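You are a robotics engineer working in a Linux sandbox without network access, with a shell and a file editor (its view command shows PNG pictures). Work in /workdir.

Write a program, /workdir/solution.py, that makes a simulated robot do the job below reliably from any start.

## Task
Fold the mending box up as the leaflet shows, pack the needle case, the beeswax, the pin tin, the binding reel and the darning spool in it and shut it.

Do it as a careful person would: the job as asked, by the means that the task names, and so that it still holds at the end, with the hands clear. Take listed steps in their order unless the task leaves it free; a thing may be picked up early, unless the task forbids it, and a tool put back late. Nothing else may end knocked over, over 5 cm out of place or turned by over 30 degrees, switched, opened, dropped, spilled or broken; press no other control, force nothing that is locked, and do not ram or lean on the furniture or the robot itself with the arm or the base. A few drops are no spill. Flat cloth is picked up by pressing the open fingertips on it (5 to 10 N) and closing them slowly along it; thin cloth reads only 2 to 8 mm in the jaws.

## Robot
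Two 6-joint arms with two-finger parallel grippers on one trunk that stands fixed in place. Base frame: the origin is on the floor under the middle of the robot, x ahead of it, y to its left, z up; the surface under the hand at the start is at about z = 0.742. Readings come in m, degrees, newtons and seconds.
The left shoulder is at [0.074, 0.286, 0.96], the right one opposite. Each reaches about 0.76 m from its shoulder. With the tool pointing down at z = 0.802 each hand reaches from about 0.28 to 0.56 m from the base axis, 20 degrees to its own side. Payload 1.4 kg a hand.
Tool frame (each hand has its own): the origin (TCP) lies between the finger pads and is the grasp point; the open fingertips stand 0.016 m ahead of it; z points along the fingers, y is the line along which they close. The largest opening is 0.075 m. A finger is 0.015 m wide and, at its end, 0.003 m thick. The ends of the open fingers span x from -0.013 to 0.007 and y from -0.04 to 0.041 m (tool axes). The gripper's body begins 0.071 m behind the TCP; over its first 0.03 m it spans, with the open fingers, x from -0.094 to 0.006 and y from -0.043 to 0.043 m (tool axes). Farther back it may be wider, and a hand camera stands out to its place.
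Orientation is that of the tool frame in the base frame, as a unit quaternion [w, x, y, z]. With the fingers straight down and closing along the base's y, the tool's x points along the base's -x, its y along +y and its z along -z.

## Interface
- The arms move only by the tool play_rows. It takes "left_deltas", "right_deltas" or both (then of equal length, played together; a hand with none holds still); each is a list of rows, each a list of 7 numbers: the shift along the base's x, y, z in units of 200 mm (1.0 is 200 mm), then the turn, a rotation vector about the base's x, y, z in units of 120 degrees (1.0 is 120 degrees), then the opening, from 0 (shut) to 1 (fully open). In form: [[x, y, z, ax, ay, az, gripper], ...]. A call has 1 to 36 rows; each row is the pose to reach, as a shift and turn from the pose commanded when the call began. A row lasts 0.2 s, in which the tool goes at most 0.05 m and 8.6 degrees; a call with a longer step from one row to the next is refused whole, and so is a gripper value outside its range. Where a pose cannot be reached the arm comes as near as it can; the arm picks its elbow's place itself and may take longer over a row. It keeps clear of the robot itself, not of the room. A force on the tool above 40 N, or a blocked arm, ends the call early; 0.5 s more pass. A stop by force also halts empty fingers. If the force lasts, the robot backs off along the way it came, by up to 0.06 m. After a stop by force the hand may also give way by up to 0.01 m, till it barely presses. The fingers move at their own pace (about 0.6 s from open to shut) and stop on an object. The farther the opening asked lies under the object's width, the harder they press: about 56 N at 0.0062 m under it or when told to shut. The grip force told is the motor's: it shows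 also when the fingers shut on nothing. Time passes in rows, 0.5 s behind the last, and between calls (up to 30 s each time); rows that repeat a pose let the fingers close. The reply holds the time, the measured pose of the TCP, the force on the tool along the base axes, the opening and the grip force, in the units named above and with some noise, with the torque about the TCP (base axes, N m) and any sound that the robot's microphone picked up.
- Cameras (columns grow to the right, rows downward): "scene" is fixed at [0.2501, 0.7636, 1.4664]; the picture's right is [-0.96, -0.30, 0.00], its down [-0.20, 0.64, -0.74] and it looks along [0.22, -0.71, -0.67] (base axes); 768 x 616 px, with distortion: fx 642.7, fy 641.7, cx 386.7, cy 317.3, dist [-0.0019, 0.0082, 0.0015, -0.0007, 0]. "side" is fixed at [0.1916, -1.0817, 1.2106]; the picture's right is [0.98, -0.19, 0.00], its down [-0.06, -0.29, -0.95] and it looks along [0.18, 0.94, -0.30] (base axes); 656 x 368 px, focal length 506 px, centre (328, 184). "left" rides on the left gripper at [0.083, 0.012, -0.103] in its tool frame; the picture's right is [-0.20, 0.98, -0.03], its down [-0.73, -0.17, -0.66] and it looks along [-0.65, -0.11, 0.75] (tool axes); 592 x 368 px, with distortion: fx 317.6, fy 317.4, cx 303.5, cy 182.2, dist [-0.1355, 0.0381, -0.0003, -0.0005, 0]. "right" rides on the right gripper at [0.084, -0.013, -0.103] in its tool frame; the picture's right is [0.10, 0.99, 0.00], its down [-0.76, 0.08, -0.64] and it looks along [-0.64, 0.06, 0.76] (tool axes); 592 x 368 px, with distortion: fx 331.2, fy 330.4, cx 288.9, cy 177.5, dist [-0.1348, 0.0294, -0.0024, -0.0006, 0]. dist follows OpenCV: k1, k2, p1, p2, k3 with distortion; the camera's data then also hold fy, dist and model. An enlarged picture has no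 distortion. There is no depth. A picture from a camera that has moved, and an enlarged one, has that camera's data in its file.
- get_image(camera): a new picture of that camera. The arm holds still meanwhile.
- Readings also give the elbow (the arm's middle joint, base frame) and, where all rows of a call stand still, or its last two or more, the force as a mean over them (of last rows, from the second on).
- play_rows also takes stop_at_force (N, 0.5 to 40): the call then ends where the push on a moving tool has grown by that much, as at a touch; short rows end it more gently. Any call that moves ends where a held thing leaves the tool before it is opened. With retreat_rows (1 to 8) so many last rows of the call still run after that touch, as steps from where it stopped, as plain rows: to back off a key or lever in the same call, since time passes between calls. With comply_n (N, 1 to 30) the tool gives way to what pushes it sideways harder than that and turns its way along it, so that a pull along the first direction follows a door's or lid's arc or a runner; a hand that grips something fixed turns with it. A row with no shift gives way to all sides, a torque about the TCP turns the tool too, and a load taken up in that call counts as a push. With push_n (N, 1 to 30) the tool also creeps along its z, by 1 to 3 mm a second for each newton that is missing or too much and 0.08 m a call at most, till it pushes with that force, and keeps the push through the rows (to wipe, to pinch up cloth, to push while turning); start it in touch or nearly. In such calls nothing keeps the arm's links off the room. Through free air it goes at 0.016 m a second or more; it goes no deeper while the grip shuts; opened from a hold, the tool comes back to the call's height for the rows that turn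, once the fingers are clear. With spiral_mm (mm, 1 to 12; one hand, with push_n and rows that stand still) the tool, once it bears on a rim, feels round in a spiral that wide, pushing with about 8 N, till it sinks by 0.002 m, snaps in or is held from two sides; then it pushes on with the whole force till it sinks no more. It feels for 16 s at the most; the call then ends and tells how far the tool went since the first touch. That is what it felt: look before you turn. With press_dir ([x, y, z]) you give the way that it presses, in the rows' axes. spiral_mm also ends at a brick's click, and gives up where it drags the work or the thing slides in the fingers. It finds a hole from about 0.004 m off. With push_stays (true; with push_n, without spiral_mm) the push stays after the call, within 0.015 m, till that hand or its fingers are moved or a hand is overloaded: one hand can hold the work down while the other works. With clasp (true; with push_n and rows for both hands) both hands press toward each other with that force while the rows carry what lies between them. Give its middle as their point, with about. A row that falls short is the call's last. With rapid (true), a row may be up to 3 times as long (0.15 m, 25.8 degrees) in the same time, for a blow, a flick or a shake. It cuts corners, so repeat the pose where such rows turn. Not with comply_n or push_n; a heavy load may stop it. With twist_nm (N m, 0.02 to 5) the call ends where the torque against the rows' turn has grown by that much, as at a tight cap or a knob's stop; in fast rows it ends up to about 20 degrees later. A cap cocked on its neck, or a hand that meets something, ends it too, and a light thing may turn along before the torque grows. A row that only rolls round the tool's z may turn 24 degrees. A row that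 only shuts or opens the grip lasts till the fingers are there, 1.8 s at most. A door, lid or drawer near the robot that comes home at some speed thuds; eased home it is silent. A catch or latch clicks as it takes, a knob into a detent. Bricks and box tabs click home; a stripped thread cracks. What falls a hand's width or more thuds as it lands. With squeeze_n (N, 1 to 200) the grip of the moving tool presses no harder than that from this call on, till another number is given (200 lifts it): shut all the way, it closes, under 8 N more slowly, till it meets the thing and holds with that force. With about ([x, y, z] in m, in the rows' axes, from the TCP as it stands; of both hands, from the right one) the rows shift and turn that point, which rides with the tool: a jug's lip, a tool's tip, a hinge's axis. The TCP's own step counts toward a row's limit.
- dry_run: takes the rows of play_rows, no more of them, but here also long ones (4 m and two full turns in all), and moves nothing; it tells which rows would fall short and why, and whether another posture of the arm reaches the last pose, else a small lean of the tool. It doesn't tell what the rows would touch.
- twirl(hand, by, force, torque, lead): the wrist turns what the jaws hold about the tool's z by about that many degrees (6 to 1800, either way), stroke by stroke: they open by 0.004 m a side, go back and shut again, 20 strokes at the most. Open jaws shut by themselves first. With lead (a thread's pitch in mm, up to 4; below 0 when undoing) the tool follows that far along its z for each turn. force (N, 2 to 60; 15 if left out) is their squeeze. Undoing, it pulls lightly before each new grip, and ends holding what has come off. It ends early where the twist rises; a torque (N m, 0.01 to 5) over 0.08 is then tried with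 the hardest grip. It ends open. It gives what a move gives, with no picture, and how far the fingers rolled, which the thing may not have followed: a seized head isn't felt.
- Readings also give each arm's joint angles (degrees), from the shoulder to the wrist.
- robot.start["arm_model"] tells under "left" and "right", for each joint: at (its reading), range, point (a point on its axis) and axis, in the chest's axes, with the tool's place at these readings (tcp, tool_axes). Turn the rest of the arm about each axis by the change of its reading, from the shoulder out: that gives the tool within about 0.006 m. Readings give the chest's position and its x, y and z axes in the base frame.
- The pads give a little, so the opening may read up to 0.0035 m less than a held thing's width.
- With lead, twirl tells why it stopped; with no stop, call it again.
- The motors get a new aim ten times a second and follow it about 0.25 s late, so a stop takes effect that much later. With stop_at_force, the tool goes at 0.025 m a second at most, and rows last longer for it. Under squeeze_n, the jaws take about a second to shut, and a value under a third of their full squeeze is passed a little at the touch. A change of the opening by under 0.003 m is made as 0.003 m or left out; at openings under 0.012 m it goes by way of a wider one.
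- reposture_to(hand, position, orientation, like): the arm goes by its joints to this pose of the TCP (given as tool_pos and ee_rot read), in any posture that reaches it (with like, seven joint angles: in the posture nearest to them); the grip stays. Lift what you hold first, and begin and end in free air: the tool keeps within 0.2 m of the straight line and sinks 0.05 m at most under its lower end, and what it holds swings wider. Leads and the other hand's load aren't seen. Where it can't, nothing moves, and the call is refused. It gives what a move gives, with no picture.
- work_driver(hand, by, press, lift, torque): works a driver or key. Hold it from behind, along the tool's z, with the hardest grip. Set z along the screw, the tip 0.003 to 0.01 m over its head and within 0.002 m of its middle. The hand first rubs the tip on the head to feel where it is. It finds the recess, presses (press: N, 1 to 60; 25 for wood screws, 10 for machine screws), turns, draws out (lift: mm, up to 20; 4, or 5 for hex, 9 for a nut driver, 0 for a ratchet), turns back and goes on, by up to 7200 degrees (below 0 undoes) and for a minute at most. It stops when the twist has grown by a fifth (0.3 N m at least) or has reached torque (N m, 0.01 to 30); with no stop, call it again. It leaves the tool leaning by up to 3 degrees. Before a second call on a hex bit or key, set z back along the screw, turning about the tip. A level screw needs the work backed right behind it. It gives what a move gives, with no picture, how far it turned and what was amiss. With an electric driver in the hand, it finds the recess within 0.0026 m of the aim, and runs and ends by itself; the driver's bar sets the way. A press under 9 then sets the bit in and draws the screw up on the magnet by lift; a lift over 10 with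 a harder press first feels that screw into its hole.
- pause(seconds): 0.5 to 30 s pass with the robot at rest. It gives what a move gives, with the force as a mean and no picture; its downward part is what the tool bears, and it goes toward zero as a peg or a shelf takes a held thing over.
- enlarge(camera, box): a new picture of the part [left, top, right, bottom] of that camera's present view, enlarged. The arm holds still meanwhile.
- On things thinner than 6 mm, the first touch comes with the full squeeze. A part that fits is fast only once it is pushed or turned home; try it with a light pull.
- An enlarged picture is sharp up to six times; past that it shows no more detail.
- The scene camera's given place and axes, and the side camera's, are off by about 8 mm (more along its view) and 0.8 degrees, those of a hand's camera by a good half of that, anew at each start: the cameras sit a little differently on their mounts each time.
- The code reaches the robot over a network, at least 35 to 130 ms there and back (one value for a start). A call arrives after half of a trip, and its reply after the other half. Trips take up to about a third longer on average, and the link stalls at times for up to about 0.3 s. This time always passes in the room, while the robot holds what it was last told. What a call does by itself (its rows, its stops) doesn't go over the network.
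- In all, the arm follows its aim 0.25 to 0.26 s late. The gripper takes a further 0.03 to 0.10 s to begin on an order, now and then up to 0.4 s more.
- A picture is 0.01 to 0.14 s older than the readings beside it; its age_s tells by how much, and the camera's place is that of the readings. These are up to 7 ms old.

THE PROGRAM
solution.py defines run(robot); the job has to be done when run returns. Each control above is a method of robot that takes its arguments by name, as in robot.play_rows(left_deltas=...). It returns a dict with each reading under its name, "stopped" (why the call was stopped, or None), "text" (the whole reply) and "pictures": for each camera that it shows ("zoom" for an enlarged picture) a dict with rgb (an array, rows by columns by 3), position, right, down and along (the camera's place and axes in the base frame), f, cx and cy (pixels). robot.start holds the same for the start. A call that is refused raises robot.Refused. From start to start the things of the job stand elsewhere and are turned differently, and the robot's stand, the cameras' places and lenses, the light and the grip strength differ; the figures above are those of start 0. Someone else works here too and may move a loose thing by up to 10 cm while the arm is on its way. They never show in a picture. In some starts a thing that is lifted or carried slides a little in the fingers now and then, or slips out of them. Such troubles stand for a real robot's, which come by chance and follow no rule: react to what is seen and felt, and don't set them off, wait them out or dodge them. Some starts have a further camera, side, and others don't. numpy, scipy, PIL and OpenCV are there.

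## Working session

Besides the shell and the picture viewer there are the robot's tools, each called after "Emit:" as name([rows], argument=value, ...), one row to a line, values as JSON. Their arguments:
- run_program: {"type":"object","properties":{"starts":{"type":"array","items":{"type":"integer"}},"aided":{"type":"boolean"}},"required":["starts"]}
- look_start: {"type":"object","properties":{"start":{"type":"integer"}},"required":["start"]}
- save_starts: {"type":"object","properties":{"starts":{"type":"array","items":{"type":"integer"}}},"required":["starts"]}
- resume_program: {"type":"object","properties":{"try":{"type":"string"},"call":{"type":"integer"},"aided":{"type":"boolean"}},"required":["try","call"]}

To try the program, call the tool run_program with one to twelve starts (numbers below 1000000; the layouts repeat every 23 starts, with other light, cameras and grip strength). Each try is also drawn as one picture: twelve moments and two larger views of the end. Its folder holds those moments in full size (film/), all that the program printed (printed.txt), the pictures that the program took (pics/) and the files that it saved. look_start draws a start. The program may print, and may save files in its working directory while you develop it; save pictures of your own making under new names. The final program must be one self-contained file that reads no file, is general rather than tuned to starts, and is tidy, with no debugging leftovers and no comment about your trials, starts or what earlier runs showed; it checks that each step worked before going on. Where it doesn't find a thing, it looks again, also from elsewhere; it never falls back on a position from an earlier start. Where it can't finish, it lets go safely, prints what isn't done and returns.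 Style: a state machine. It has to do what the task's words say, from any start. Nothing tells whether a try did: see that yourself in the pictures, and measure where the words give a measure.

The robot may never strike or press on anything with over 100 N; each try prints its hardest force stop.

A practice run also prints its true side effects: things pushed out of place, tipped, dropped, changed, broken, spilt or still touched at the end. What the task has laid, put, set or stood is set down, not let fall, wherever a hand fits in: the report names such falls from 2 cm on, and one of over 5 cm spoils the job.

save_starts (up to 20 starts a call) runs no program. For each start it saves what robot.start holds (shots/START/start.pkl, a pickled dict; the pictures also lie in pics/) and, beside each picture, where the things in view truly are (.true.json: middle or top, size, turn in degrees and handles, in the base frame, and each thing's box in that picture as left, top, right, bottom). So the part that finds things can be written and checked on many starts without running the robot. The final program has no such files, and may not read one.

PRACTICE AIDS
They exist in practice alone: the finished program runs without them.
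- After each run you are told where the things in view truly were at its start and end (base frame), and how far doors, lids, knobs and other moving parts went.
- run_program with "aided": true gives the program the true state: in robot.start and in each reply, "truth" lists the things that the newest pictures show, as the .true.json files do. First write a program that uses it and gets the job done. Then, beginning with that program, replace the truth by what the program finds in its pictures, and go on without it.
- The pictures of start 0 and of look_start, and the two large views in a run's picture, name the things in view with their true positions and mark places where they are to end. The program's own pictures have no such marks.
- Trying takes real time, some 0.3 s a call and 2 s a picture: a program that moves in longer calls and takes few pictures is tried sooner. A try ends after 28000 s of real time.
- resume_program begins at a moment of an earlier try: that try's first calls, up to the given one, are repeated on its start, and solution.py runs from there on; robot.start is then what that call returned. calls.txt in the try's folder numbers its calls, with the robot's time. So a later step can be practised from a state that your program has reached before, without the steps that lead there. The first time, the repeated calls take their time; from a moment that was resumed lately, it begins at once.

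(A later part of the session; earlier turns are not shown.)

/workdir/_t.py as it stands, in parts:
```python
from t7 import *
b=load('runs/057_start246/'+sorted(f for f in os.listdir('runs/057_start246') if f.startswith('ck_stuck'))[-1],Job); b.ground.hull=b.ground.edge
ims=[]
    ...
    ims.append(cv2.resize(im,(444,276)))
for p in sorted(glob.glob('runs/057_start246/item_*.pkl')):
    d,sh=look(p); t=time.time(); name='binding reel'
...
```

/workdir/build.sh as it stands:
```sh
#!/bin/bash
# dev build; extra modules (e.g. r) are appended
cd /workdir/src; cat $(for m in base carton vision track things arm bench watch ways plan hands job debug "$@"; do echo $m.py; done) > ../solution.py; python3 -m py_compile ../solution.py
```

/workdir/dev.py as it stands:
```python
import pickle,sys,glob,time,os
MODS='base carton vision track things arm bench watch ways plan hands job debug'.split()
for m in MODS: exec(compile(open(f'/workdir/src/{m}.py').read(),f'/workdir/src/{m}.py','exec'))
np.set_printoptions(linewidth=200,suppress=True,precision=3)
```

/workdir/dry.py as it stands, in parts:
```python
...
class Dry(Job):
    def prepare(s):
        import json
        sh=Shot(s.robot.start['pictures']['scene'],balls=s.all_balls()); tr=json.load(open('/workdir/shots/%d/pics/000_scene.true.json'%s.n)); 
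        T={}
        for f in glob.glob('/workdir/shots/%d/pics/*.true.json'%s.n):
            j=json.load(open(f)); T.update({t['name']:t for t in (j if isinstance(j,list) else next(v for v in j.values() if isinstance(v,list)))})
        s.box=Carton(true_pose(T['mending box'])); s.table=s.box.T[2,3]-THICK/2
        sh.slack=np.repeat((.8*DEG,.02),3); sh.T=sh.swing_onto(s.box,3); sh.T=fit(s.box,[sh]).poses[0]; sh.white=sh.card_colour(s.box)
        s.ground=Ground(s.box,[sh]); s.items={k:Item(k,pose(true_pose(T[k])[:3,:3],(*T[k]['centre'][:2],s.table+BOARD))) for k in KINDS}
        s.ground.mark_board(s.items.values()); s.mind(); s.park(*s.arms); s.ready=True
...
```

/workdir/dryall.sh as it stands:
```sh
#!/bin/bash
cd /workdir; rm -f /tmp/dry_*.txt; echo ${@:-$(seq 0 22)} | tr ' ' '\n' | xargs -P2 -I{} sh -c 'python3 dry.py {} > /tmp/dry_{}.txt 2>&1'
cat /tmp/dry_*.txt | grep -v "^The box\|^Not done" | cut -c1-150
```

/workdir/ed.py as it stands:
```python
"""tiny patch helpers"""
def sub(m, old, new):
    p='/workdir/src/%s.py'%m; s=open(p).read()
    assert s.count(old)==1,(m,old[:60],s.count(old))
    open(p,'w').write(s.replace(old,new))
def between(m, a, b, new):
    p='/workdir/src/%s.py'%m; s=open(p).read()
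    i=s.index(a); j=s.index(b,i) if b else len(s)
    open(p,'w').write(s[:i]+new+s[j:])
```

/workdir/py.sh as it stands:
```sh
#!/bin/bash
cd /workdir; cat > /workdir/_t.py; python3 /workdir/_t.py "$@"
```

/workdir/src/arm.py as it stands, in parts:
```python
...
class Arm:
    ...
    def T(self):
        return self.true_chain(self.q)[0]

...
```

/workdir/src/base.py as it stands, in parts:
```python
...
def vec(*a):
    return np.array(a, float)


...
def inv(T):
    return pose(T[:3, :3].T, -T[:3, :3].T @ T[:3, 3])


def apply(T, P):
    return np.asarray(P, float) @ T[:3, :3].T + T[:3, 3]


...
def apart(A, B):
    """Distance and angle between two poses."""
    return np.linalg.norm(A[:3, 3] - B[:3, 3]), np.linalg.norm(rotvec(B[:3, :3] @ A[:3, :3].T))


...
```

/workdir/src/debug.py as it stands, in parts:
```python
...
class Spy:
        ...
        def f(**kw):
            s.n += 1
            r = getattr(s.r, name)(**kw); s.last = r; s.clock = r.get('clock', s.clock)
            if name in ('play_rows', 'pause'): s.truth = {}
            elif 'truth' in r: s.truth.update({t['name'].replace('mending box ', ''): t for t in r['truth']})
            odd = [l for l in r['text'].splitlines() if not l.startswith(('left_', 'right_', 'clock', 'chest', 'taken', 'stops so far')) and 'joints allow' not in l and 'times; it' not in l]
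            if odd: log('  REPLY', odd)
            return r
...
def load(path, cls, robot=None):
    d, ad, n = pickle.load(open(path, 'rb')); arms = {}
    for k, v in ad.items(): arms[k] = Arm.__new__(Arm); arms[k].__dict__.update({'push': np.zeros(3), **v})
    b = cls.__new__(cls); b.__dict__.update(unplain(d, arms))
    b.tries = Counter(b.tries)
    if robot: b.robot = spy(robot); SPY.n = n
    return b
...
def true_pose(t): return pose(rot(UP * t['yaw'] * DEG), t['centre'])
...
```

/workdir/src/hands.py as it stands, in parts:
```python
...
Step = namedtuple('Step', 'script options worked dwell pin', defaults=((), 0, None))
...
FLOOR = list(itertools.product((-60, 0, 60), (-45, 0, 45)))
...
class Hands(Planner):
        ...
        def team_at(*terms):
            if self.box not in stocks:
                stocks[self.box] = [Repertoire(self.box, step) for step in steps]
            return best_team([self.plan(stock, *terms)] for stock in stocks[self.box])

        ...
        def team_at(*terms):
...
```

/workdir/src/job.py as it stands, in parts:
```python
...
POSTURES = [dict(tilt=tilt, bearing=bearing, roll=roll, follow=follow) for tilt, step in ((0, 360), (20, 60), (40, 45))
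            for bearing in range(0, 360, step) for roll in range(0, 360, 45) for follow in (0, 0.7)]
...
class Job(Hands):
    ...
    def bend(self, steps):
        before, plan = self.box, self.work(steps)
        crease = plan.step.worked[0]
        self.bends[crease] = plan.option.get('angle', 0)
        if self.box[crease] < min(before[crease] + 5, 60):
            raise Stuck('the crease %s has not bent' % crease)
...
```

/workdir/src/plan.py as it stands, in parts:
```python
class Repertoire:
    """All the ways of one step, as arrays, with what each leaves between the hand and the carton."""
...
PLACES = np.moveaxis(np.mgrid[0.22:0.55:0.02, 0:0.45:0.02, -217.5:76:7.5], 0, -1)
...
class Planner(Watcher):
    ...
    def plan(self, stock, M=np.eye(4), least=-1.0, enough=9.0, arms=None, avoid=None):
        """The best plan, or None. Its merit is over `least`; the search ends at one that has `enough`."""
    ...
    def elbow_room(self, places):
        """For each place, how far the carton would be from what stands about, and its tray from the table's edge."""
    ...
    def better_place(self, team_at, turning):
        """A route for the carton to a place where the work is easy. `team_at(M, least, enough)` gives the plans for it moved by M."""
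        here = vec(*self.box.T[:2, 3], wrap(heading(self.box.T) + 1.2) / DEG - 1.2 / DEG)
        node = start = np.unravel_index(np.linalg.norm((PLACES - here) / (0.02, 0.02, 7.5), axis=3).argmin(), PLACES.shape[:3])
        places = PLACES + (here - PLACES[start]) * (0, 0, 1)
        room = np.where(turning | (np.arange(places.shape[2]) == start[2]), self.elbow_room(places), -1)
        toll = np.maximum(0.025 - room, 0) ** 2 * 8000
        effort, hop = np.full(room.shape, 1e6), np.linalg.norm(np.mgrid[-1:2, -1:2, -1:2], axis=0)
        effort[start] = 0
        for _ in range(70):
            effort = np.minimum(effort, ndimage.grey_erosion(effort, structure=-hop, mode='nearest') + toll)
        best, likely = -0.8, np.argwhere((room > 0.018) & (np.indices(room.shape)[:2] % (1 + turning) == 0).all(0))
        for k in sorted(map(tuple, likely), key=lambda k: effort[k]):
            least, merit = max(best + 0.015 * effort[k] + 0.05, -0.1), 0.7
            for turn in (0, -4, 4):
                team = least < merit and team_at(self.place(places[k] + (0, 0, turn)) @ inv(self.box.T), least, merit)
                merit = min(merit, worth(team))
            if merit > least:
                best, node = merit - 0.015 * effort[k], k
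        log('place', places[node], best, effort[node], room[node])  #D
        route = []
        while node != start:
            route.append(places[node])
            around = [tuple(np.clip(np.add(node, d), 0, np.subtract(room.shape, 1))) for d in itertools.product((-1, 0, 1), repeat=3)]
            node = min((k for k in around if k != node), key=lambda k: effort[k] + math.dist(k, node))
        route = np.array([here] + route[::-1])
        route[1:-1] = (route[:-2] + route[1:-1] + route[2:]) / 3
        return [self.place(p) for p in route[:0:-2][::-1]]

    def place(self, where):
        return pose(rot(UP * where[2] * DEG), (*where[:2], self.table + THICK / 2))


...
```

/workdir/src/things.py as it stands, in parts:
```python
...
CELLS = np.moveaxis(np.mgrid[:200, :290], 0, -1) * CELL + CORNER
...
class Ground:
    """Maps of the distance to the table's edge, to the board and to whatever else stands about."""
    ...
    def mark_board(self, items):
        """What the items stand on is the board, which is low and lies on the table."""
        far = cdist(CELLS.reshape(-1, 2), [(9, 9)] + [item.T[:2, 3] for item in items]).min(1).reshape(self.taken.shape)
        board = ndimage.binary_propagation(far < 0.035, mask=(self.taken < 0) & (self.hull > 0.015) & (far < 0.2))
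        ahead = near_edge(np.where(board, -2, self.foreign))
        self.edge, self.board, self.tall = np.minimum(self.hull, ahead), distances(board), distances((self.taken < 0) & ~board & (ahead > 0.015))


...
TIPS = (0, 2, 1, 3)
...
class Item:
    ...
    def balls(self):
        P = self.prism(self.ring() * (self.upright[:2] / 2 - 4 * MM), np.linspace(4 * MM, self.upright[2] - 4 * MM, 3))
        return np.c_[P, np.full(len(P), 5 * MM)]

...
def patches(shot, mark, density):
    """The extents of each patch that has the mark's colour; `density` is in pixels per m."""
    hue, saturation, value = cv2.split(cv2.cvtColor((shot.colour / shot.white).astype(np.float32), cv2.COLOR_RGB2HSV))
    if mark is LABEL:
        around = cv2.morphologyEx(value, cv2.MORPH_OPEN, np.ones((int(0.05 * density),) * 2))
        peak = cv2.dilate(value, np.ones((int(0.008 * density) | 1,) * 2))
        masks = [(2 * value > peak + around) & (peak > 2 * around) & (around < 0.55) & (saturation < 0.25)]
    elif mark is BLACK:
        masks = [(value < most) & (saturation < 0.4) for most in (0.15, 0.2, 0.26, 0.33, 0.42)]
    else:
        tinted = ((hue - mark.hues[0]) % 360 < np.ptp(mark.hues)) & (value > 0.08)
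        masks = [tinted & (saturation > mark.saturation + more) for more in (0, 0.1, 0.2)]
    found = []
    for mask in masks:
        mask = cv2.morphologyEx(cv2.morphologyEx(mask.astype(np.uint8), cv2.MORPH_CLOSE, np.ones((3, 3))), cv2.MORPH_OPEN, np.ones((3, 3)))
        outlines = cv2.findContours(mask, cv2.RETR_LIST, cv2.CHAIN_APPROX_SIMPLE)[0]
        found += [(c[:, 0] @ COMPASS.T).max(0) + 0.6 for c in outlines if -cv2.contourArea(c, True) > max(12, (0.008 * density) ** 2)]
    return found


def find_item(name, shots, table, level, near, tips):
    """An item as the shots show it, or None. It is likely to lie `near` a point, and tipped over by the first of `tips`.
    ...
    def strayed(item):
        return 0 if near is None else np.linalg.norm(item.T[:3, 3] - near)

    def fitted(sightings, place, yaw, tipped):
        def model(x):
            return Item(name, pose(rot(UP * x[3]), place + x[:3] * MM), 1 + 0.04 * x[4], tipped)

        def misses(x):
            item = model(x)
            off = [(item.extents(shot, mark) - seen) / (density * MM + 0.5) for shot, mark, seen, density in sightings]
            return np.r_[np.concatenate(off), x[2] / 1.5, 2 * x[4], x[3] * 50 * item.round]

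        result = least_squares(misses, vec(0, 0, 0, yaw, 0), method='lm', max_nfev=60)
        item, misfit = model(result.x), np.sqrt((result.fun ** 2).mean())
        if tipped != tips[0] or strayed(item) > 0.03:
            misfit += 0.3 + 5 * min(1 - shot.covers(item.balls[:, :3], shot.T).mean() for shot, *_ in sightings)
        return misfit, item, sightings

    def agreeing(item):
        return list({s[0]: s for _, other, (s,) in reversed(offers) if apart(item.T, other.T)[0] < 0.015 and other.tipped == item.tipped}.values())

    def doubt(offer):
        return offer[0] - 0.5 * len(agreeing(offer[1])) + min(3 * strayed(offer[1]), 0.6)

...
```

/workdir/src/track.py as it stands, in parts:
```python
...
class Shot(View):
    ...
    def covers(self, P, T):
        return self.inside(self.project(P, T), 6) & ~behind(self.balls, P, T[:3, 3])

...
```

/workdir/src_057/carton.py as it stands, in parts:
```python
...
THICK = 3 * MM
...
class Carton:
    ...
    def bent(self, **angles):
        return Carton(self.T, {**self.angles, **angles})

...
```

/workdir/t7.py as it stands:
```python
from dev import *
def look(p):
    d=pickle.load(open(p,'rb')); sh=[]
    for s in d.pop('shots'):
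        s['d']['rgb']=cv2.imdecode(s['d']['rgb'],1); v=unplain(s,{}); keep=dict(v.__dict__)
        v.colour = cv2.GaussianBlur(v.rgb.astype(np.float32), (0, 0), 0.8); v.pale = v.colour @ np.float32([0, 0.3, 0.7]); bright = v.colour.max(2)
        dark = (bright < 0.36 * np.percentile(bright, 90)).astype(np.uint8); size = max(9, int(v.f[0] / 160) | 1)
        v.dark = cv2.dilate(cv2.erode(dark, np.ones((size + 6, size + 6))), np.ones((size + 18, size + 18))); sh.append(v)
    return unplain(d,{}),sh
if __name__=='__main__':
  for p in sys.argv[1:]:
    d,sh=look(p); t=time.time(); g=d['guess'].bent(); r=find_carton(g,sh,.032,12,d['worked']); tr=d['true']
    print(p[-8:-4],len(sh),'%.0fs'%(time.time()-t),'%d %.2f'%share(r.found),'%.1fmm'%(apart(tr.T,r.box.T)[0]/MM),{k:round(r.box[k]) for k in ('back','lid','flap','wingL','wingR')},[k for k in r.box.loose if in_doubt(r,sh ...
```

```bash
kill -INT 13875; sleep 2; cat /tmp/bash_jobs.1000/b72490f9218b/stdout; tail -12 /tmp/bash_jobs.1000/b72490f9218b/stderr; kill -- -13871
```

```text
0899 None None; 0980 ('1/1.2 t1', 39) ('1/1.5 t2', 3); 0982 ('1/1.2 t2', 5) ('1/0.9 t2', 5); 0984 None None; 0986 None None; 0988 None None; 1013 None None; 1015 ('1/0.9 t2', 3) ('1/0.6 t2', 3); 1017 None None; 1021 None None; 1025 None None; 1030 None ('1/1.4 t2', 3); 1032 None None; 1034 None None; 1038 None None; 1042 ('1/0.7 t2', 1) ('1/0.4 t2', 1); 1062 None None; 1064 None ('1/1.3 t2', 3); 1069 ('1/1.3 t2', 3) ('1/1.0 t2', 3); 1071 None None; 1073 None None; 1076 None None; 1078 None None; 1083 None None; 1085 None None; 1087 None None; 1090 None None; 1092 None ('1/1.2 t2', 13); 1097 None None; 1099 None None; 1101 None None; 1104 None ('1/1.2 t2', 19); 1106 ('1/0.7 t2', 3) ('1/0.4 t2', 3); 1111 None None; 1113 None None; 1115 None None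; 1118 None None; 1120 ('1/0.7 t2', 2) ('1/0.4 t2', 2); ALL runs/056_start216/ground.pkl needle case 2/1.6 t0
056_start216 24 beeswax 1/0.7 t1 1
056_start217 24 needle case 1/1.0 t3 3
056_start217 25 needle case 1/0.9 t2 1
056_start217 24 darning spool 1/0.8 t2 3
056_start218 24 beeswax 1/1.1 t3 2
056_start218 23 darning spool 1/1.1 t1 129
056_start218 24 darning spool 1/0.6 t2 1
056_start218 25 darning spool 1/0.8 t2 0
056_start219 24 needle case 1/1.3 t2 4
056_start219 25 needle case 1/1.3 t2 5
ALL runs/056_start219/ground.pkl darning spool 4/1.1 t0
056_start219 24 darning spool 1/0.8 t3 9
056_start220 24 needle case 1/0.9 t2 4
056_start220 23 beeswax 1/1.3 t1 6
056_start220 25 binding reel 1/0.6 t1 10
056_start221 25 needle case 1/0.7 t2 0
056_start221 25 darning spool 1/0.7 t1 1
056_start222 25 beeswax 1/0.7 t2 1
056_start222 25 darning spool 1/0.5 t1 3
056_start223 21 darning spool 1/1.2 t1 162
056_start223 22 darning spool 1/0.7 t2 3
056_start223 23 darning spool 1/0.7 t1 2
ALL runs/056_start223/ground.pkl needle case 4/1.6 t0
056_start223 21 needle case 1/0.9 t2 6
056_start223 22 needle case 1/0.9 t2 11
056_start223 21 binding reel 1/1.1 t1 235
056_start223 23 binding reel 1/0.6 t3 11
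056_start224 25 needle case 1/0.7 t2 3
056_start224 24 darning spool 1/1.1 t2 2
056_start224 25 darning spool 1/0.6 t3 1
056_start225 25 needle case 1/0.7 t2 1
056_start225 24 beeswax 1/0.8 t2 1
056_start225 25 beeswax 1/0.8 t2 1
056_start225 25 darning spool 1/0.7 t3 3
056_start226 23 binding reel 1/0.8 t1 223
056_start226 24 darning spool 1/0.6 t2 2
056_start226 25 darning spool 1/0.8 t2 1
056_start227 22 beeswax 1/1.1 t2 2
056_start227 23 beeswax 1/0.6 t2 1
056_start227 23 binding reel 1/1.2 t3 11
057_start228 24 needle case 1/1.1 t2 3
057_start228 24 beeswax 1/1.3 t3 4
057_start228 24 darning spool 1/0.7 t2 3
057_start229 24 needle case 1/1.0 t2 9
057_start229 24 beeswax 1/0.6 t2 6
057_start229 25 beeswax 1/0.7 t2 5
057_start229 25 darning spool 1/0.6 t2 0
057_start229 23 binding reel 1/0.9 t1 360
057_start232 24 needle case 1/0.9 t2 3
057_start232 25 needle case 1/0.9 t1 4
057_start232 23 binding reel 1/1.4 t2 97
057_start232 25 binding reel 1/0.7 t3 10
057_start233 24 needle case 1/1.2 t2 2
057_start233 25 needle case 1/1.2 t2 1
057_start233 24 beeswax 1/0.7 t2 2
057_start233 25 beeswax 1/0.6 t2 1
057_start233 24 binding reel 1/0.5 t2 1
057_start233 25 darning spool 1/0.7 t2 0
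057_start234 23 needle case 1/0.9 t2 4
057_start234 24 beeswax 1/0.9 t3 4
057_start234 25 beeswax 1/1.0 t2 2
057_start234 23 darning spool 1/0.8 t2 1
057_start234 25 darning spool 1/0.9 t3 109
057_start234 24 binding reel 1/0.6 t2 2
057_start234 25 binding reel 1/0.8 t3 202
057_start235 25 needle case 1/1.2 t1 4
057_start235 25 beeswax 1/0.6 t3 3
057_start236 25 beeswax 1/0.8 t3 2
057_start236 24 darning spool 1/0.7 t2 1
057_start237 25 needle case 1/1.2 t2 3
057_start237 24 beeswax 1/0.6 t2 2
057_start237 25 beeswax 1/0.7 t2 1
ALL runs/057_start239/ground.pkl needle case 1/1.0 t0
057_start239 24 beeswax 1/0.7 t2 1
           ~~~~~~^^^^^^^^^^^^^^^^^^^^^^^^^^^^^^
  File "/workdir/src/things.py", line 150, in misses
    off = [(item.extents(shot, mark) - seen) / (density * MM + 0.5) for shot, mark, seen, density in sightings]
            ~~~~~~~~~~~~^^^^^^^^^^^^
  File "/workdir/src/things.py", line 112, in extents
    U = shot.project(self.prism(ring * self.upright[:2] * mark.width / 2, vec(mark.low, mark.high) * self.upright[2]))
  File "/workdir/src/vision.py", line 19, in project
    z = np.where(Q[..., 2] > 0.01, Q[..., 2], np.nan)
    @array_function_from_c_func_and_dispatcher(_multiarray_umath.where)
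    
KeyboardInterruptbash: kill: (-13871) - No such process
```

```bash
cd /workdir && python3 - <<'EOF'
from ed import *
between('things','''        item, misfit = model(result.x)''','''    def agreeing''','''        item = model(result.x)
        hidden = min(1 - shot.covers(item.balls[:, :3], shot.T).mean() for shot, *_ in sightings)
        surprise = 0.3 + 5 * hidden if tipped != tips[0] else 5 * max(hidden - 0.15, 0) * (strayed(item) > 0.14)
        return np.sqrt((result.fun ** 2).mean()) + surprise, item, sightings

''')
sub('things','min(3 * strayed(offer[1]), 0.6)','min(4 * strayed(offer[1]), 1)')
sub('things','(0.15, 0.2, 0.26, 0.33, 0.42)','np.geomspace(0.2, 0.48, 7)')
EOF
cat > t17.py <<'EOF'
from t7 import *
b=load('runs/057_start246/'+sorted(f for f in os.listdir('runs/057_start246') if f.startswith('ck_stuck'))[-1],Job); b.ground.hull=b.ground.edge
if sys.argv[1]=='a':
  for p in sorted(glob.glob('runs/057_start246/item_*.pkl')):
    d,sh=look(p); t=time.time(); name='binding reel'
    it=find_item(name,sh,b.table,b.level,b.items[name].T[:3,3],[0,*TIPS])
    it2=find_item(name,sh,b.table,b.level,vec(.34,.003,.741),[2])
    if it or it2: print(p[-8:-4],*[i and (i.note,round(1000*np.linalg.norm(i.T[:2,3]-(0.34,0.003)))) for i in (it,it2)],end='; ',flush=True)
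n=m=0
for st in {'a':(216,219),'b':(223,232,235,239)}[sys.argv[1]]:
    p=glob.glob('runs/05[67]_start%d/ground.pkl'%st)[0]
    d,sh=look(p); b.box=d['box'].bent(); b.table=b.box.T[2,3]-THICK/2; b.ground=Ground(b.box,sh); b.ground.mark_board(d['items'].values())
    off=b.box.T@inv(true_pose(d['truth']['mending box']))
    for name,tr in d['items'].items():
        t=time.time(); it=find_item(name,sh,b.table,b.level,tr.T[:3,3],[0]); t=time.time()-t
        if name in d['truth']:
            e=it and np.linalg.norm((it.T[:3,3]-apply(off,d['truth'][name]['centre']))[:2])
            if not it or e>0.005 or t>15: print('ALL',st,name,it and it.note,e,round(t))
        for s in sh[-4:]:
            it=find_item(name,[s],b.table,b.level,tr.T[:3,3]+(0.05,0.05,0),[0,*TIPS])
            if s.covers(tr.balls[:,:3],s.T).all(): n+=1; m+=bool(it)
            if it and (it.tipped or apart(it.T,tr.T)[0]>0.012): print(st,sh.index(s),name,it.note,round(apart(it.T,tr.T)[0]*1000),flush=True)
print(m,n)
EOF
export OMP_NUM_THREADS=1; timeout 560 python3 t17.py a > /tmp/a.txt & timeout 560 python3 t17.py b > /tmp/b.txt; wait; cat /tmp/a.txt /tmp/b.txt
```

```text
0980 ('1/0.7 t2', 2) ('1/0.4 t2', 2); 0982 ('1/0.9 t2', 6) ('1/0.6 t2', 6); 0984 ('1/0.6 t2', 2) ('1/0.3 t2', 2); 1013 ('1/0.8 t2', 2) ('1/0.5 t2', 2); 1015 ('1/0.7 t2', 3) ('1/0.4 t2', 3); 1017 None ('1/1.5 t2', 4); 1025 ('1/0.7 t2', 1) ('1/0.4 t2', 1); 1030 ('1/0.8 t2', 2) ('1/0.5 t2', 2); 1042 ('1/0.7 t2', 1) ('1/0.4 t2', 1); 1064 ('1/1.1 t2', 2) ('1/0.8 t2', 2); 1069 ('1/1.1 t2', 2) ('1/0.8 t2', 2); 1083 ('1/1.1 t2', 2) ('1/0.8 t2', 2); 1092 None ('1/1.2 t2', 13); 1097 ('1/1.1 t2', 2) ('1/0.8 t2', 2); 1104 ('1/1.1 t0', 8) ('1/1.2 t2', 19); 1106 ('1/0.7 t2', 3) ('1/0.4 t2', 3); 1111 ('1/1.0 t2', 2) ('1/0.7 t2', 2); 1120 ('1/0.7 t2',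 1) ('1/0.4 t2', 1); ALL 216 beeswax 4/2.1 t0 0.003940019591762323 30
ALL 219 needle case 5/1.1 t0 0.005892718075995504 2
ALL 219 beeswax 3/0.9 t0 0.004591293788659294 30
13 15
ALL 223 beeswax 7/1.6 t0 0.0019430793838170195 22
223 21 darning spool 1/0.9 t0 161
ALL 235 beeswax 14/1.4 t0 0.0011255627184461714 27
ALL 239 needle case 1/0.7 t0 0.032244696978340356 1
ALL 239 beeswax 1/0.4 t0 0.002487677998034735 23
36 38
```

```bash
cd /workdir
./build.sh; export OMP_NUM_THREADS=1; ./dryall.sh
```

```text
Still running in the background as job /tmp/bash_jobs.1000/3a64cdacad7b (pid 14385).
```

```bash
cat /tmp/bash_jobs.1000/3a64cdacad7b/stdout /tmp/bash_jobs.1000/3a64cdacad7b/stderr; grep -c STUCK /tmp/dry/*/log.txt | grep -v ":0"
```

```text
# 0 cpu 78 sim 1000 moves 12 min merit [0.43, 0.46, 0.55]
# 1 cpu 108 sim 1016 moves 14 min merit [0.3, 0.39, 0.41]
# 10 cpu 105 sim 1001 moves 13 min merit [0.34, 0.53, 0.54]
# 11 cpu 88 sim 1042 moves 12 min merit [0.44, 0.46, 0.51]
# 12 cpu 96 sim 1031 moves 11 min merit [0.23, 0.46, 0.61]
# 13 cpu 85 sim 970 moves 11 min merit [0.45, 0.51, 0.51]
# 14 cpu 100 sim 959 moves 10 min merit [0.47, 0.47, 0.55]
# 15 cpu 98 sim 1001 moves 13 min merit [0.38, 0.51, 0.61]
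# 16 cpu 120 sim 965 moves 11 min merit [0.34, 0.48, 0.58]
# 17 cpu 79 sim 931 moves 8 min merit [0.6, 0.61, 0.61]
# 18 cpu 85 sim 1016 moves 13 min merit [0.34, 0.66, 0.66]
# 19 cpu 114 sim 1001 moves 11 min merit [0.34, 0.45, 0.51]
# 2 cpu 91 sim 1012 moves 13 min merit [0.31, 0.4, 0.46]
# 20 cpu 71 sim 955 moves 10 min merit [0.31, 0.47, 0.61]
Trouble in trying to fold in the ears: there is no room for the hands.
# 21 cpu 53 sim 378 moves 16 min merit [0.44, 0.5, 0.52]
# 22 cpu 96 sim 1025 moves 11 min merit [0.41, 0.44, 0.6]
# 3 cpu 102 sim 951 moves 12 min merit [0.41, 0.48, 0.51]
# 4 cpu 135 sim 1074 moves 14 min merit [0.3, 0.54, 0.61]
# 5 cpu 82 sim 978 moves 11 min merit [0.61, 0.65, 0.66]
# 6 cpu 66 sim 942 moves 7 min merit [0.33, 0.52, 0.53]
# 7 cpu 104 sim 974 moves 12 min merit [0.35, 0.51, 0.57]
# 8 cpu 78 sim 956 moves 9 min merit [0.33, 0.34, 0.46]
# 9 cpu 97 sim 1000 moves 13 min merit [0.46, 0.6, 0.61]
/tmp/dry/21/log.txt:5
```

```bash
cd /workdir; cut -c1-170 /tmp/dry/21/log.txt | grep -v "SAVED"; cat why.py | head -30; ls /tmp/dry/21
```

```text
[5 14s] == ear_lift left ear=rearL flip=1 follow=0.35 0.86
[14 34s] place [  0.34   0.32 -63.5 ] 0.64 3.83 0.05
[14 34s] == towing left ear=rearL tilt=0 flip=-1 1.0
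[26 60s] == ear_lift left ear=rearR flip=-1 follow=0.35 0.79
[35 82s] place [   0.3     0.36 -101.  ] 0.57 6.46 0.04
[35 82s] == towing left ear=rearL tilt=0 flip=-1 1.0
[44 98s] == side_fold left ear=rearR twist=36 skew=-5 flip=1 angle=85 backward=0 0.8
[53 115s] == side_fold left ear=rearR twist=0 skew=-5 flip=1 angle=152 backward=12 0.93
[63 144s] place [  0.3   0.2 -71. ] 0.37 9.86 0.02
[63 144s] == carrying left panel=sideR along=40 twist=0 skew=0 flip=1 1.0
[71 160s] == side_fold left ear=rearL twist=36 skew=10 flip=-1 angle=85 backward=0 0.52
[80 179s] place [  0.3    0.24 -78.5 ] 0.66 2.41 0.04
[80 179s] == carrying left panel=sideR along=0 twist=0 skew=0 flip=1 1.0
[88 194s] == side_fold left ear=rearL twist=12 skew=-5 flip=-1 angle=152 backward=12 0.88
[101 233s] == ear_fold left tilt=20 bearing=180 roll=270 follow=0 ear=rearL angle=153 0.5
[116 267s] place [  0.38   0.28 -41.  ] 0.5 7.49 0.02
[116 267s] == carrying left panel=sideL along=40 twist=0 skew=0 flip=-1 1.0
[127 285s] == ear_fold right tilt=40 bearing=0 roll=270 follow=0 ear=earR angle=153 0.61
[142 320s] place [  0.34   0.28 -41.  ] 0.41 2.0 0.04
[142 320s] == carrying left panel=sideL along=40 twist=0 skew=0 flip=-1 1.0
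[153 342s] == ear_fold left tilt=0 bearing=0 roll=180 follow=0.7 ear=rearR angle=153 0.44
[168 378s] place [  0.34   0.28 -41.  ] -0.8 0.0 0.04
[168 378s] place [  0.34   0.28 -41.  ] -0.8 0.0 0.04
[168 378s] STUCK fold in the ears there is no room for the hands
[168 378s] place [  0.34   0.28 -41.  ] -0.8 0.0 0.04
[168 378s] place [  0.34   0.28 -41.  ] -0.8 0.0 0.04
[168 378s] STUCK fold in the ears there is no room for the hands
[168 378s] place [  0.34   0.28 -41.  ] -0.8 0.0 0.04
[168 378s] place [  0.34   0.28 -41.  ] -0.8 0.0 0.04
[168 378s] STUCK fold in the ears there is no room for the hands
[168 378s] place [  0.34   0.28 -41.  ] -0.8 0.0 0.04
[168 378s] place [  0.34   0.28 -41.  ] -0.8 0.0 0.04
[168 378s] STUCK fold in the ears there is no room for the hands
[168 378s] place [  0.34   0.28 -41.  ] -0.8 0.0 0.04
[168 378s] place [  0.34   0.28 -41.  ] -0.8 0.0 0.04
[168 378s] STUCK fold in the ears there is no room for the hands
[169 378s] END | TRUE None None None 
import os; os.environ.setdefault('M','ways plan steps0 x')
from dev import *
def why(b,stock,M=np.eye(4),top=3):
    out=[]
    for arm in b.arms:
        Q=arm.reach(M@stock.T)
        for k in range(len(Q)):
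            sp=np.minimum(Q[k]-arm.low,arm.high-Q[k]).min(0)/(10*DEG)
            if sp.min()<-3: continue
            B=arm.balls(Q[k],stock.gap[k]); links=B[:,:LINKS]
            low=min(panel_gaps(M@np.array([s.box.stack for s in stock.ways[k]]),links).min(),(links[...,2]-links[...,3]).min()-b.table)
            c=dict({'q%d'%j:sp[j] for j in range(6)},hand=stock.hand_ease(arm,k),room=(b.room(arm,B).min()-.01)/.02,low=low/.02)
            out.append((min(c.values()),arm.side[0],[v for v in stock.options[k].values() if not isinstance(v,list)],{n:round(float(v),1) for n,v in c.items() if v<.6}))
    return [o[1:] for o in sorted(out,key=lambda o:-o[0])[:top]]
def hand(b,stock,k,arm=None):
    arm=arm or b.left
    B=arm.hand_balls(stock.T[k],stock.gap[k]); g=panel_gaps(np.array([s.box.stack for s in stock.ways[k]]),B)
    g[:, :FINGERS] += np.array([[name in s.touch for name in NAMES] for s in stock.ways[k]])[:, None]
    low=B[...,2]-B[...,3]-stock.box.T[2,3]
    for i,s in enumerate(stock.ways[k]):
        f=lambda G:'%s %.1f'%(NAMES[G.min(0).argmin()],G.min()/MM)
        print(s.phase,'pads',f(g[i,:PADS]),'low %.1f'%(low[i,:PADS].min()/MM),'| body',f(g[i,PADS:]),'low %.1f'%(low[i,PADS:].min()/MM),'gap %.0f'%(s.gap/MM))
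ck_clear_hands.pkl
ck_fold_the.pkl
ck_raise_side.pkl
ck_stuck168.pkl
log.txt
```

```bash
cd /workdir; ./py.sh <<'EOF'
from dev import *
b=load('/tmp/dry/21/ck_stuck168.pkl',Job); b.setbacks=0
g=b.ground
step=Step(ear_fold, [dict(posture, ear='earL', angle=153) for posture in POSTURES], ['earL'], 8, (12, FLOOR))
st=Repertoire(b.box,step)
room=b.elbow_room(PLACES)
print('edge at y=.1,.3', [CELLS[np.argmax(g.edge[:,j]>0),j,0] for j in (140,180)], 'tall x', [CELLS[np.argmax(g.tall[:,j]<0),j,0] for j in (120,140,160,180,200)])
print('yaws with room', [(PLACES[0,0,k,2],int((room[:,:,k]>0.018).sum())) for k in range(room.shape[2])])
res=[]
for k in np.argwhere((room>-0.03)&(np.indices(room.shape)[:2]%2==0).all(0)):
    k=tuple(k); p=b.plan(st,b.place(PLACES[k])@inv(b.box.T),-0.1,0.5)
    if p: res.append((round(room[k],3),PLACES[k].round(2).tolist(),round(p.merit,2),p.arm.side))
for r in sorted(res)[::-1][:25]: print(*r)
EOF
```

```text
edge at y=.1,.3 [np.float64(0.07), np.float64(0.05)] tall x [np.float64(0.0), np.float64(0.0), np.float64(0.675), np.float64(0.665), np.float64(0.0)]
yaws with room [(np.float64(-217.5), 37), (np.float64(-210.0), 21), (np.float64(-202.5), 11), (np.float64(-195.0), 4), (np.float64(-187.5), 3), (np.float64(-180.0), 2), (np.float64(-172.5), 0), (np.float64(-165.0), 0), (np.float64(-157.5), 0), (np.float64(-150.0), 0), (np.float64(-142.5), 0), (np.float64(-135.0), 0), (np.float64(-127.5), 2), (np.float64(-120.0), 6), (np.float64(-112.5), 10), (np.float64(-105.0), 14), (np.float64(-97.5), 26), (np.float64(-90.0), 30), (np.float64(-82.5), 37), (np.float64(-75.0), 39), (np.float64(-67.5), 56), (np.float64(-60.0), 70), (np.float64(-52.5), 79), (np.float64(-45.0), 81), (np.float64(-37.5), 71), (np.float64(-30.0), 52), (np.float64(-22.5), 39), (np.float64(-15.0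), 32), (np.float64(-7.5), 23), (np.float64(0.0), 15), (np.float64(7.5), 2), (np.float64(15.0), 0), (np.float64(22.5), 0), (np.float64(30.0), 0), (np.float64(37.5), 0), (np.float64(45.0), 0), (np.float64(52.5), 4), (np.float64(60.0), 5), (np.float64(67.5), 11), (np.float64(75.0), 16)]
0.018 [0.34, 0.32, -217.5] 0.08 left
0.016 [0.38, 0.36, -217.5] 0.1 left
0.011 [0.34, 0.28, 37.5] 0.38 right
0.01 [0.38, 0.28, 52.5] -0.02 right
0.01 [0.38, 0.28, 30.0] 0.16 right
0.007 [0.38, 0.28, -15.0] 0.29 right
0.006 [0.38, 0.28, 37.5] 0.16 right
0.006 [0.34, 0.4, -187.5] 0.04 left
0.005 [0.46, 0.32, 0.0] 0.08 right
0.005 [0.42, 0.28, 15.0] 0.36 right
0.005 [0.42, 0.28, -30.0] 0.31 right
0.005 [0.38, 0.28, 45.0] 0.2 right
0.005 [0.3, 0.36, -195.0] -0.01 left
0.004 [0.38, 0.28, 22.5] 0.35 right
0.004 [0.34, 0.4, -195.0] -0.0 left
0.004 [0.34, 0.28, 45.0] 0.2 right
0.001 [0.34, 0.4, -180.0] 0.04 left
0.001 [0.26, 0.32, -195.0] -0.08 left
-0.003 [0.42, 0.32, -7.5] 0.01 right
-0.004 [0.3, 0.32, -210.0] 0.45 left
-0.004 [0.3, 0.28, 30.0] 0.31 right
-0.004 [0.3, 0.28, -210.0] 0.47 left
-0.005 [0.46, 0.28, 7.5] 0.08 right
-0.005 [0.42, 0.28, 30.0] 0.08 right
-0.005 [0.42, 0.28, 22.5] 0.08 right
```

```bash
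cd /workdir; python3 - <<'EOF'
from ed import *
sub('plan','''        best, likely = -0.8, np.argwhere((room > 0.018) & (np.indices(room.shape)[:2] % (1 + turning) == 0).all(0))
''','''        stride, needed = 1 + (turning and not self.setbacks), max(0.018 - 0.007 * self.setbacks, 0)
        best, likely = -0.8, np.argwhere((room > needed) & (np.indices(room.shape)[:2] % stride == 0).all(0))
''')
sub('plan','''        """A route for the carton to a place where the work is easy. `team_at(M, least, enough)` gives the plans for it moved by M."""''','''        """A route for the carton to a place where the work is easy; after setbacks tighter places count too.

        `team_at(M, least, enough)` gives the plans for the carton moved by M.
        """''')
EOF
./build.sh; export OMP_NUM_THREADS=1; ./dryall.sh 21 44;  cut -c1-170 /tmp/dry/21/log.txt | grep -v "SAVED" | sed -n 22,60p
```

```text
# 21 cpu 130 sim 1010 moves 16 min merit [0.16, 0.29, 0.3]
# 44 cpu 115 sim 976 moves 13 min merit [0.18, 0.43, 0.53]
[168 378s] place [  0.34   0.28 -41.  ] -0.8 0.0 0.04
[168 378s] place [  0.34   0.28 -41.  ] -0.8 0.0 0.04
[168 378s] STUCK fold in the ears there is no room for the hands
[168 378s] place [  0.42   0.3  -18.5 ] 0.19 6.5 0.01
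[168 378s] == carrying left panel=sideR along=-40 twist=0 skew=0 flip=1 0.98
[179 400s] == ear_fold right tilt=40 bearing=0 roll=270 follow=0 ear=earL angle=153 0.29
[194 436s] == rocking left crease=front side=sideL along=40 skew=20 flip=-1 angle=65 0.91
[203 453s] == carrying left panel=sideL along=-40 twist=9 skew=0 flip=1 0.94
[212 476s] == carrying left panel=sideR along=-40 twist=9 skew=0 flip=1 0.94
[221 495s] place [ 0.3   0.24 19.  ] 0.08 11.33 0.02
[221 495s] == carrying left panel=sideR along=-40 twist=0 skew=0 flip=-1 1.0
[232 522s] == rolling right x=0 skew=-20 flip=-1 tilt=20 0.3
[266 570s] place [  0.3    0.24 -11.  ] 0.53 4.46 0.04
[266 570s] == carrying left panel=sideR along=-40 twist=0 skew=0 flip=-1 1.0
[274 587s] == rocking left crease=back side=sideR along=40 skew=30 flip=1 angle=78 0.61
[284 617s] place [  0.3   0.2 -78.5] 0.55 9.83 0.03
[284 617s] == carrying left panel=sideR along=0 twist=0 skew=0 flip=1 1.0
[292 633s] == edge_fold left panel=wingL along=-40 skew=-15 flip=-1 twist=35 sink=0 angle=100 0.82
[301 651s] == edge_fold left panel=wingL along=-40 skew=15 flip=-1 twist=0 sink=25 angle=150 0.84
[311 679s] place [   0.3     0.28 -101.  ] 0.57 5.24 0.06
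[311 679s] == carrying left panel=sideL along=40 twist=0 skew=0 flip=-1 1.0
[319 693s] == edge_fold left panel=wingR along=40 skew=-15 flip=1 twist=35 sink=0 angle=100 0.65
[328 713s] == edge_fold left panel=wingR along=40 skew=0 flip=1 twist=0 sink=0 angle=150 1.0
[338 742s] place [   0.3     0.28 -123.5 ] 0.65 3.0 0.04
[338 742s] == carrying left panel=sideL along=0 twist=0 skew=0 flip=-1 1.0
[346 756s] == edge_fold right panel=flap along=40 skew=-45 flip=1 twist=0 sink=0 angle=108 0.8
[355 780s] == pack darning spool right yaw=90 tilt=-30 play=18 yaw=0 tilt=-30 slot=(46, -27) turn=30 0.89 0.9
[361 789s]   grip 30.0 [30. 30. 30.]
[368 808s] == pack needle case right yaw=0 tilt=-30 play=18 yaw=0 tilt=-30 slot=(46, 31) turn=0 0.89 0.9
[374 816s]   grip 30.0 [50. 30. 18.]
[381 835s] == pack pin tin left yaw=300 tilt=15 play=18 yaw=0 tilt=15 slot=(-46, -27) turn=210 0.93 0.95
[387 846s]   grip 30.0 [38. 38. 21.]
[394 862s] == pack binding reel left yaw=210 tilt=0 play=18 yaw=0 tilt=0 slot=(-46, 31) turn=0 0.96 1.0
[400 873s]   grip 30.0 [38. 38. 20.]
[407 890s] place [   0.3     0.28 -123.5 ] 0.16 0.0 0.04
[407 890s] == pack beeswax left yaw=270 tilt=-42 play=18 yaw=90 tilt=-42 slot=(0, 2) turn=150 0.7 0.16
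[413 900s]   grip 30.0 [45.  28.5 20.5]
[422 921s] place [   0.38    0.24 -161.  ] 0.59 7.29 0.03
[422 921s] == carrying left panel=sideL along=-40 twist=0 skew=0 flip=-1 1.0
```

Emit:
run_program(starts=[236,246,232,251,252,231,238,240,241,242,243,244], aided=true)

```text
start 236: the program ran to its end; ended at 1665 s after 1034 calls; force stops 0; side effects: none; picture: runs/059_start236/film.png
truly, at the start (base frame, m): mending box middle [0.344, 0.243, 0.74], turned -102.0 degrees; needle case middle [0.4, -0.188, 0.756], turned -132.0 degrees; mending box inside top [0.346, 0.243, 0.742], turned -102.0 degrees; beeswax middle [0.408, -0.084, 0.757], turned 165.0 degrees; pin tin middle [0.487, -0.129, 0.758], turned 168.0 degrees; binding reel middle [0.539, -0.154, 0.758], turned -106.0 degrees; darning spool middle [0.471, -0.178, 0.763], turned -79.0 degrees; mending box right side middle [0.32, 0.133, 0.74], turned to 0.0 degrees (shut 90.0, open 0.0); mending box right front ear middle [0.222, 0.154, 0.74], turned to -0.0 degrees (shut 90.0, open 0.0); mending box front wall middle [0.248, 0.264, 0.74], turned to -0.0 degrees (shut 90.0, open 0.0); mending box right back ear middle [0.416, 0.112, 0.74], turned to 0.0 degrees (shut 90.0, open 0.0); mending box wall top middle [0.224, 0.27, 0.74], turned to -0.0 degrees (shut 90.0, open 0.0); mending box inner wall middle [0.2, 0.275, 0.74], turned to 0.0 degrees (shut 90.0, open 0.0); mending box back wall middle [0.44, 0.223, 0.74], turned to -0.0 degrees (shut 90.0, open 0.0); mending box left side middle [0.368, 0.354, 0.74], turned to 0.0 degrees (shut 90.0, open 0.0); mending box left front ear middle [0.27, 0.375, 0.74], turned to -0.0 degrees (shut 90.0, open 0.0)
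truly, at the end (base frame, m): mending box middle [0.372, 0.204, 0.74], turned -143.0 degrees; needle case middle [0.427, 0.208, 0.75], turned -113.0 degrees; mending box inside top [0.373, 0.203, 0.742], turned -143.0 degrees; beeswax middle [0.395, 0.25, 0.752], turned -112.0 degrees; mending box wall top middle [0.327, 0.263, 0.784], turned to 83.8 degrees (shut 90.0, open 0.0); mending box front wall middle [0.325, 0.265, 0.762], turned to 89.3 degrees (shut 90.0, open 0.0); mending box inner wall middle [0.33, 0.26, 0.763], turned to 95.2 degrees (shut 90.0, open 0.0); mending box right front ear middle [0.276, 0.224, 0.762], turned to 89.5 degrees (shut 90.0, open 0.0); mending box lid flap middle [0.333, 0.256, 0.761], turned to 84.6 degrees (shut 90.0, open 0.0); mending box left front ear middle [0.379, 0.302, 0.762], turned to 89.6 degrees (shut 90.0, open 0.0); mending box lid middle [0.376, 0.199, 0.78], turned to 94.9 degrees (shut 90.0, open 0.0); mending box right side middle [0.299, 0.149, 0.762], turned to 89.5 degrees (shut 90.0, open 0.0); mending box left side middle [0.445, 0.26, 0.762], turned to 90.3 degrees (shut 90.0, open 0.0); mending box right lid wing middle [0.305, 0.147, 0.764], turned to 87.6 degrees (shut 90.0, open 0.0); mending box left lid wing middle [0.445, 0.254, 0.764], turned to 87.8 degrees (shut 90.0, open 0.0); mending box back wall middle [0.419, 0.143, 0.762], turned to 87.2 degrees (shut 90.0, open 0.0)
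truly, parts that move: mending box right side turns from 90 (shut) to 0 (open) degrees: 0 at the start, -0.1 to 144.8 on the way, 89.5 at the end; mending box right front ear turns from 90 (shut) to 0 (open) degrees: -0 at the start, -19.8 to 152.4 on the way, 89.5 at the end; mending box front wall turns from 90 (shut) to 0 (open) degrees: -0 at the start, -0.7 to 90.9 on the way, 89.3 at the end; mending box right back ear turns from 90 (shut) to 0 (open) degrees: 0 at the start, -16.5 to 150.3 on the way, 89.3 at the end; mending box wall top turns from 90 (shut) to 0 (open) degrees: -0 at the start, -0 to 98.3 on the way, 83.8 at the end; mending box inner wall turns from 90 (shut) to 0 (open) degrees: 0 at the start, 0 to 110.5 on the way, 95.2 at the end; mending box back wall turns from 90 (shut) to 0 (open) degrees: -0 at the start, -9 to 90.6 on the way, 87.2 at the end; mending box left side turns from 90 (shut) to 0 (open) degrees: 0 at the start, -0.1 to 144.7 on the way, 90.3 at the end
The box is folded, packed and shut.

start 246: the program ran to its end; ended at 1654 s after 1030 calls; force stops 0; side effects: none; picture: runs/059_start246/film.png
truly, at the start (base frame, m): mending box middle [0.405, 0.317, 0.732], turned 12.0 degrees; needle case middle [0.405, -0.018, 0.749], turned -128.0 degrees; mending box inside top [0.404, 0.318, 0.734], turned 12.0 degrees; beeswax middle [0.388, 0.054, 0.75], turned 118.0 degrees; pin tin middle [0.328, -0.003, 0.75], turned -63.0 degrees; binding reel middle [0.269, -0.001, 0.75], turned -15.0 degrees; darning spool middle [0.316, 0.072, 0.756], turned -108.0 degrees; mending box left side middle [0.294, 0.293, 0.732], turned to 0.0 degrees (shut 90.0, open 0.0); mending box left front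 ear middle [0.316, 0.195, 0.732], turned to -0.0 degrees (shut 90.0, open 0.0); mending box left back ear middle [0.274, 0.388, 0.732], turned to 0.0 degrees (shut 90.0, open 0.0); mending box front wall middle [0.426, 0.221, 0.732], turned to -0.0 degrees (shut 90.0, open 0.0); mending box wall top middle [0.431, 0.196, 0.732], turned to -0.0 degrees (shut 90.0, open 0.0); mending box inner wall middle [0.436, 0.172, 0.732], turned to 0.0 degrees (shut 90.0, open 0.0); mending box back wall middle [0.384, 0.413, 0.732], turned to -0.0 degrees (shut 90.0, open 0.0); mending box left lid wing middle [0.263, 0.484, 0.732], turned to 0.0 degrees (shut 90.0, open 0.0); mending box right side middle [0.515, 0.341, 0.732], turned to 0.0 degrees (shut 90.0, open 0.0)
truly, at the end (base frame, m): mending box middle [0.381, 0.314, 0.732], turned -140.0 degrees; needle case middle [0.379, 0.308, 0.743], turned 41.0 degrees; mending box inside top [0.383, 0.312, 0.734], turned -140.0 degrees; beeswax middle [0.399, 0.36, 0.744], turned -20.0 degrees; pin tin middle [0.367, 0.26, 0.744], turned 22.0 degrees; binding reel middle [0.33, 0.304, 0.744], turned 100.0 degrees; darning spool middle [0.44, 0.318, 0.75], turned -68.0 degrees; mending box wall top middle [0.334, 0.37, 0.775], turned to 86.2 degrees (shut 90.0, open 0.0); mending box right front ear middle [0.285, 0.328, 0.754], turned to 89.5 degrees (shut 90.0, open 0.0); mending box front wall middle [0.332, 0.372, 0.754], turned to 89.3 degrees (shut 90.0, open 0.0); mending box inner wall middle [0.337, 0.367, 0.755], turned to 92.8 degrees (shut 90.0, open 0.0); mending box lid flap middle [0.34, 0.363, 0.751], turned to 84.1 degrees (shut 90.0, open 0.0); mending box left front ear middle [0.383, 0.411, 0.754], turned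 to 89.5 degrees (shut 90.0, open 0.0); mending box lid middle [0.386, 0.308, 0.772], turned to 95.4 degrees (shut 90.0, open 0.0); mending box right side middle [0.311, 0.255, 0.754], turned to 89.7 degrees (shut 90.0, open 0.0); mending box right lid wing middle [0.318, 0.253, 0.755], turned to 88.0 degrees (shut 90.0, open 0.0)
truly, parts that move: mending box left side turns from 90 (shut) to 0 (open) degrees: 0 at the start, -0.4 to 144.4 on the way, 89.7 at the end; mending box left front ear turns from 90 (shut) to 0 (open) degrees: -0 at the start, -18.9 to 149 on the way, 89.5 at the end; mending box left back ear turns from 90 (shut) to 0 (open) degrees: 0 at the start, -15.7 to 152.1 on the way, 89.3 at the end; mending box front wall turns from 90 (shut) to 0 (open) degrees: -0 at the start, -0.2 to 91 on the way, 89.3 at the end; mending box wall top turns from 90 (shut) to 0 (open) degrees: -0 at the start, -0 to 98.3 on the way, 86.2 at the end; mending box inner wall turns from 90 (shut) to 0 (open) degrees: 0 at the start, 0 to 109.2 on the way, 92.8 at the end; mending box back wall turns from 90 (shut) to 0 (open) degrees: -0 at the start, -1.1 to 90.6 on the way, 87.2 at the end; mending box left lid wing turns from 90 (shut) to 0 (open) degrees: 0 at the start, 0 to 148.3 on the way, 87.7 at the end
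The box is folded, packed and shut.

start 232: the program ran to its end; ended at 1621 s after 992 calls; force stops 0; side effects: none; picture: runs/059_start232/film.png
truly, at the start (base frame, m): mending box middle [0.414, 0.161, 0.747], turned -82.0 degrees; needle case middle [0.581, -0.021, 0.763], turned 46.0 degrees; mending box inside top [0.416, 0.161, 0.749], turned -82.0 degrees; beeswax middle [0.478, -0.058, 0.764], turned -92.0 degrees; pin tin middle [0.568, -0.206, 0.764], turned -148.0 degrees; binding reel middle [0.56, -0.127, 0.764], turned -40.0 degrees; darning spool middle [0.475, -0.13, 0.768], turned 173.0 degrees; mending box front wall middle [0.317, 0.147, 0.747], turned to -0.0 degrees (shut 90.0, open 0.0); mending box wall top middle [0.292, 0.144, 0.747], turned to -0.0 degrees (shut 90.0, open 0.0); mending box inner wall middle [0.268, 0.14, 0.747], turned to -0.0 degrees (shut 90.0, open 0.0); mending box right front ear middle [0.331, 0.035, 0.747], turned to -0.0 degrees (shut 90.0, open 0.0); mending box right side middle [0.43, 0.049, 0.747], turned to 0.0 degrees (shut 90.0, open 0.0); mending box left front ear middle [0.299, 0.259, 0.747], turned to -0.0 degrees (shut 90.0, open 0.0); mending box left side middle [0.398, 0.273, 0.747], turned to 0.0 degrees (shut 90.0, open 0.0); mending box back wall middle [0.511, 0.175, 0.747], turned to -0.0 degrees (shut 90.0, open 0.0); mending box right back ear middle [0.527, 0.063, 0.747], turned to 0.0 degrees (shut 90.0, open 0.0)
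truly, at the end (base frame, m): mending box middle [0.42, 0.205, 0.747], turned -143.0 degrees; needle case middle [0.425, 0.2, 0.757], turned 37.0 degrees; mending box inside top [0.421, 0.203, 0.749], turned -143.0 degrees; beeswax middle [0.403, 0.151, 0.758], turned -172.0 degrees; pin tin middle [0.37, 0.199, 0.759], turned -142.0 degrees; binding reel middle [0.476, 0.206, 0.759], turned 11.0 degrees; darning spool middle [0.442, 0.254, 0.763], turned 90.0 degrees; mending box wall top middle [0.376, 0.264, 0.791], turned to 80.7 degrees (shut 90.0, open 0.0); mending box right front ear middle [0.325, 0.225, 0.769], turned to 89.5 degrees (shut 90.0, open 0.0); mending box front wall middle [0.374, 0.266, 0.769], turned to 89.4 degrees (shut 90.0, open 0.0); mending box inner wall middle [0.379, 0.261, 0.77], turned to 98.3 degrees (shut 90.0, open 0.0); mending box lid flap middle [0.381, 0.257, 0.768], turned to 84.8 degrees (shut 90.0, open 0.0); mending box left front ear middle [0.428, 0.302, 0.769], turned to 89.5 degrees (shut 90.0, open 0.0)
truly, parts that move: mending box front wall turns from 90 (shut) to 0 (open) degrees: -0 at the start, -0 to 90.7 on the way, 89.4 at the end; mending box wall top turns from 90 (shut) to 0 (open) degrees: -0 at the start, -0 to 98.3 on the way, 80.7 at the end; mending box inner wall turns from 90 (shut) to 0 (open) degrees: -0 at the start, -0 to 109.6 on the way, 98.3 at the end; mending box right front ear turns from 90 (shut) to 0 (open) degrees: -0 at the start, -15.6 to 149.7 on the way, 89.5 at the end; mending box right side turns from 90 (shut) to 0 (open) degrees: 0 at the start, 0 to 144.4 on the way, 89.5 at the end; mending box left front ear turns from 90 (shut) to 0 (open) degrees: -0 at the start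, -15.5 to 148.3 on the way, 89.5 at the end; mending box left side turns from 90 (shut) to 0 (open) degrees: 0 at the start, 0 to 144.3 on the way, 89.7 at the end; mending box back wall turns from 90 (shut) to 0 (open) degrees: -0 at the start, -1.3 to 90.6 on the way, 87.2 at the end
The box is folded, packed and shut.

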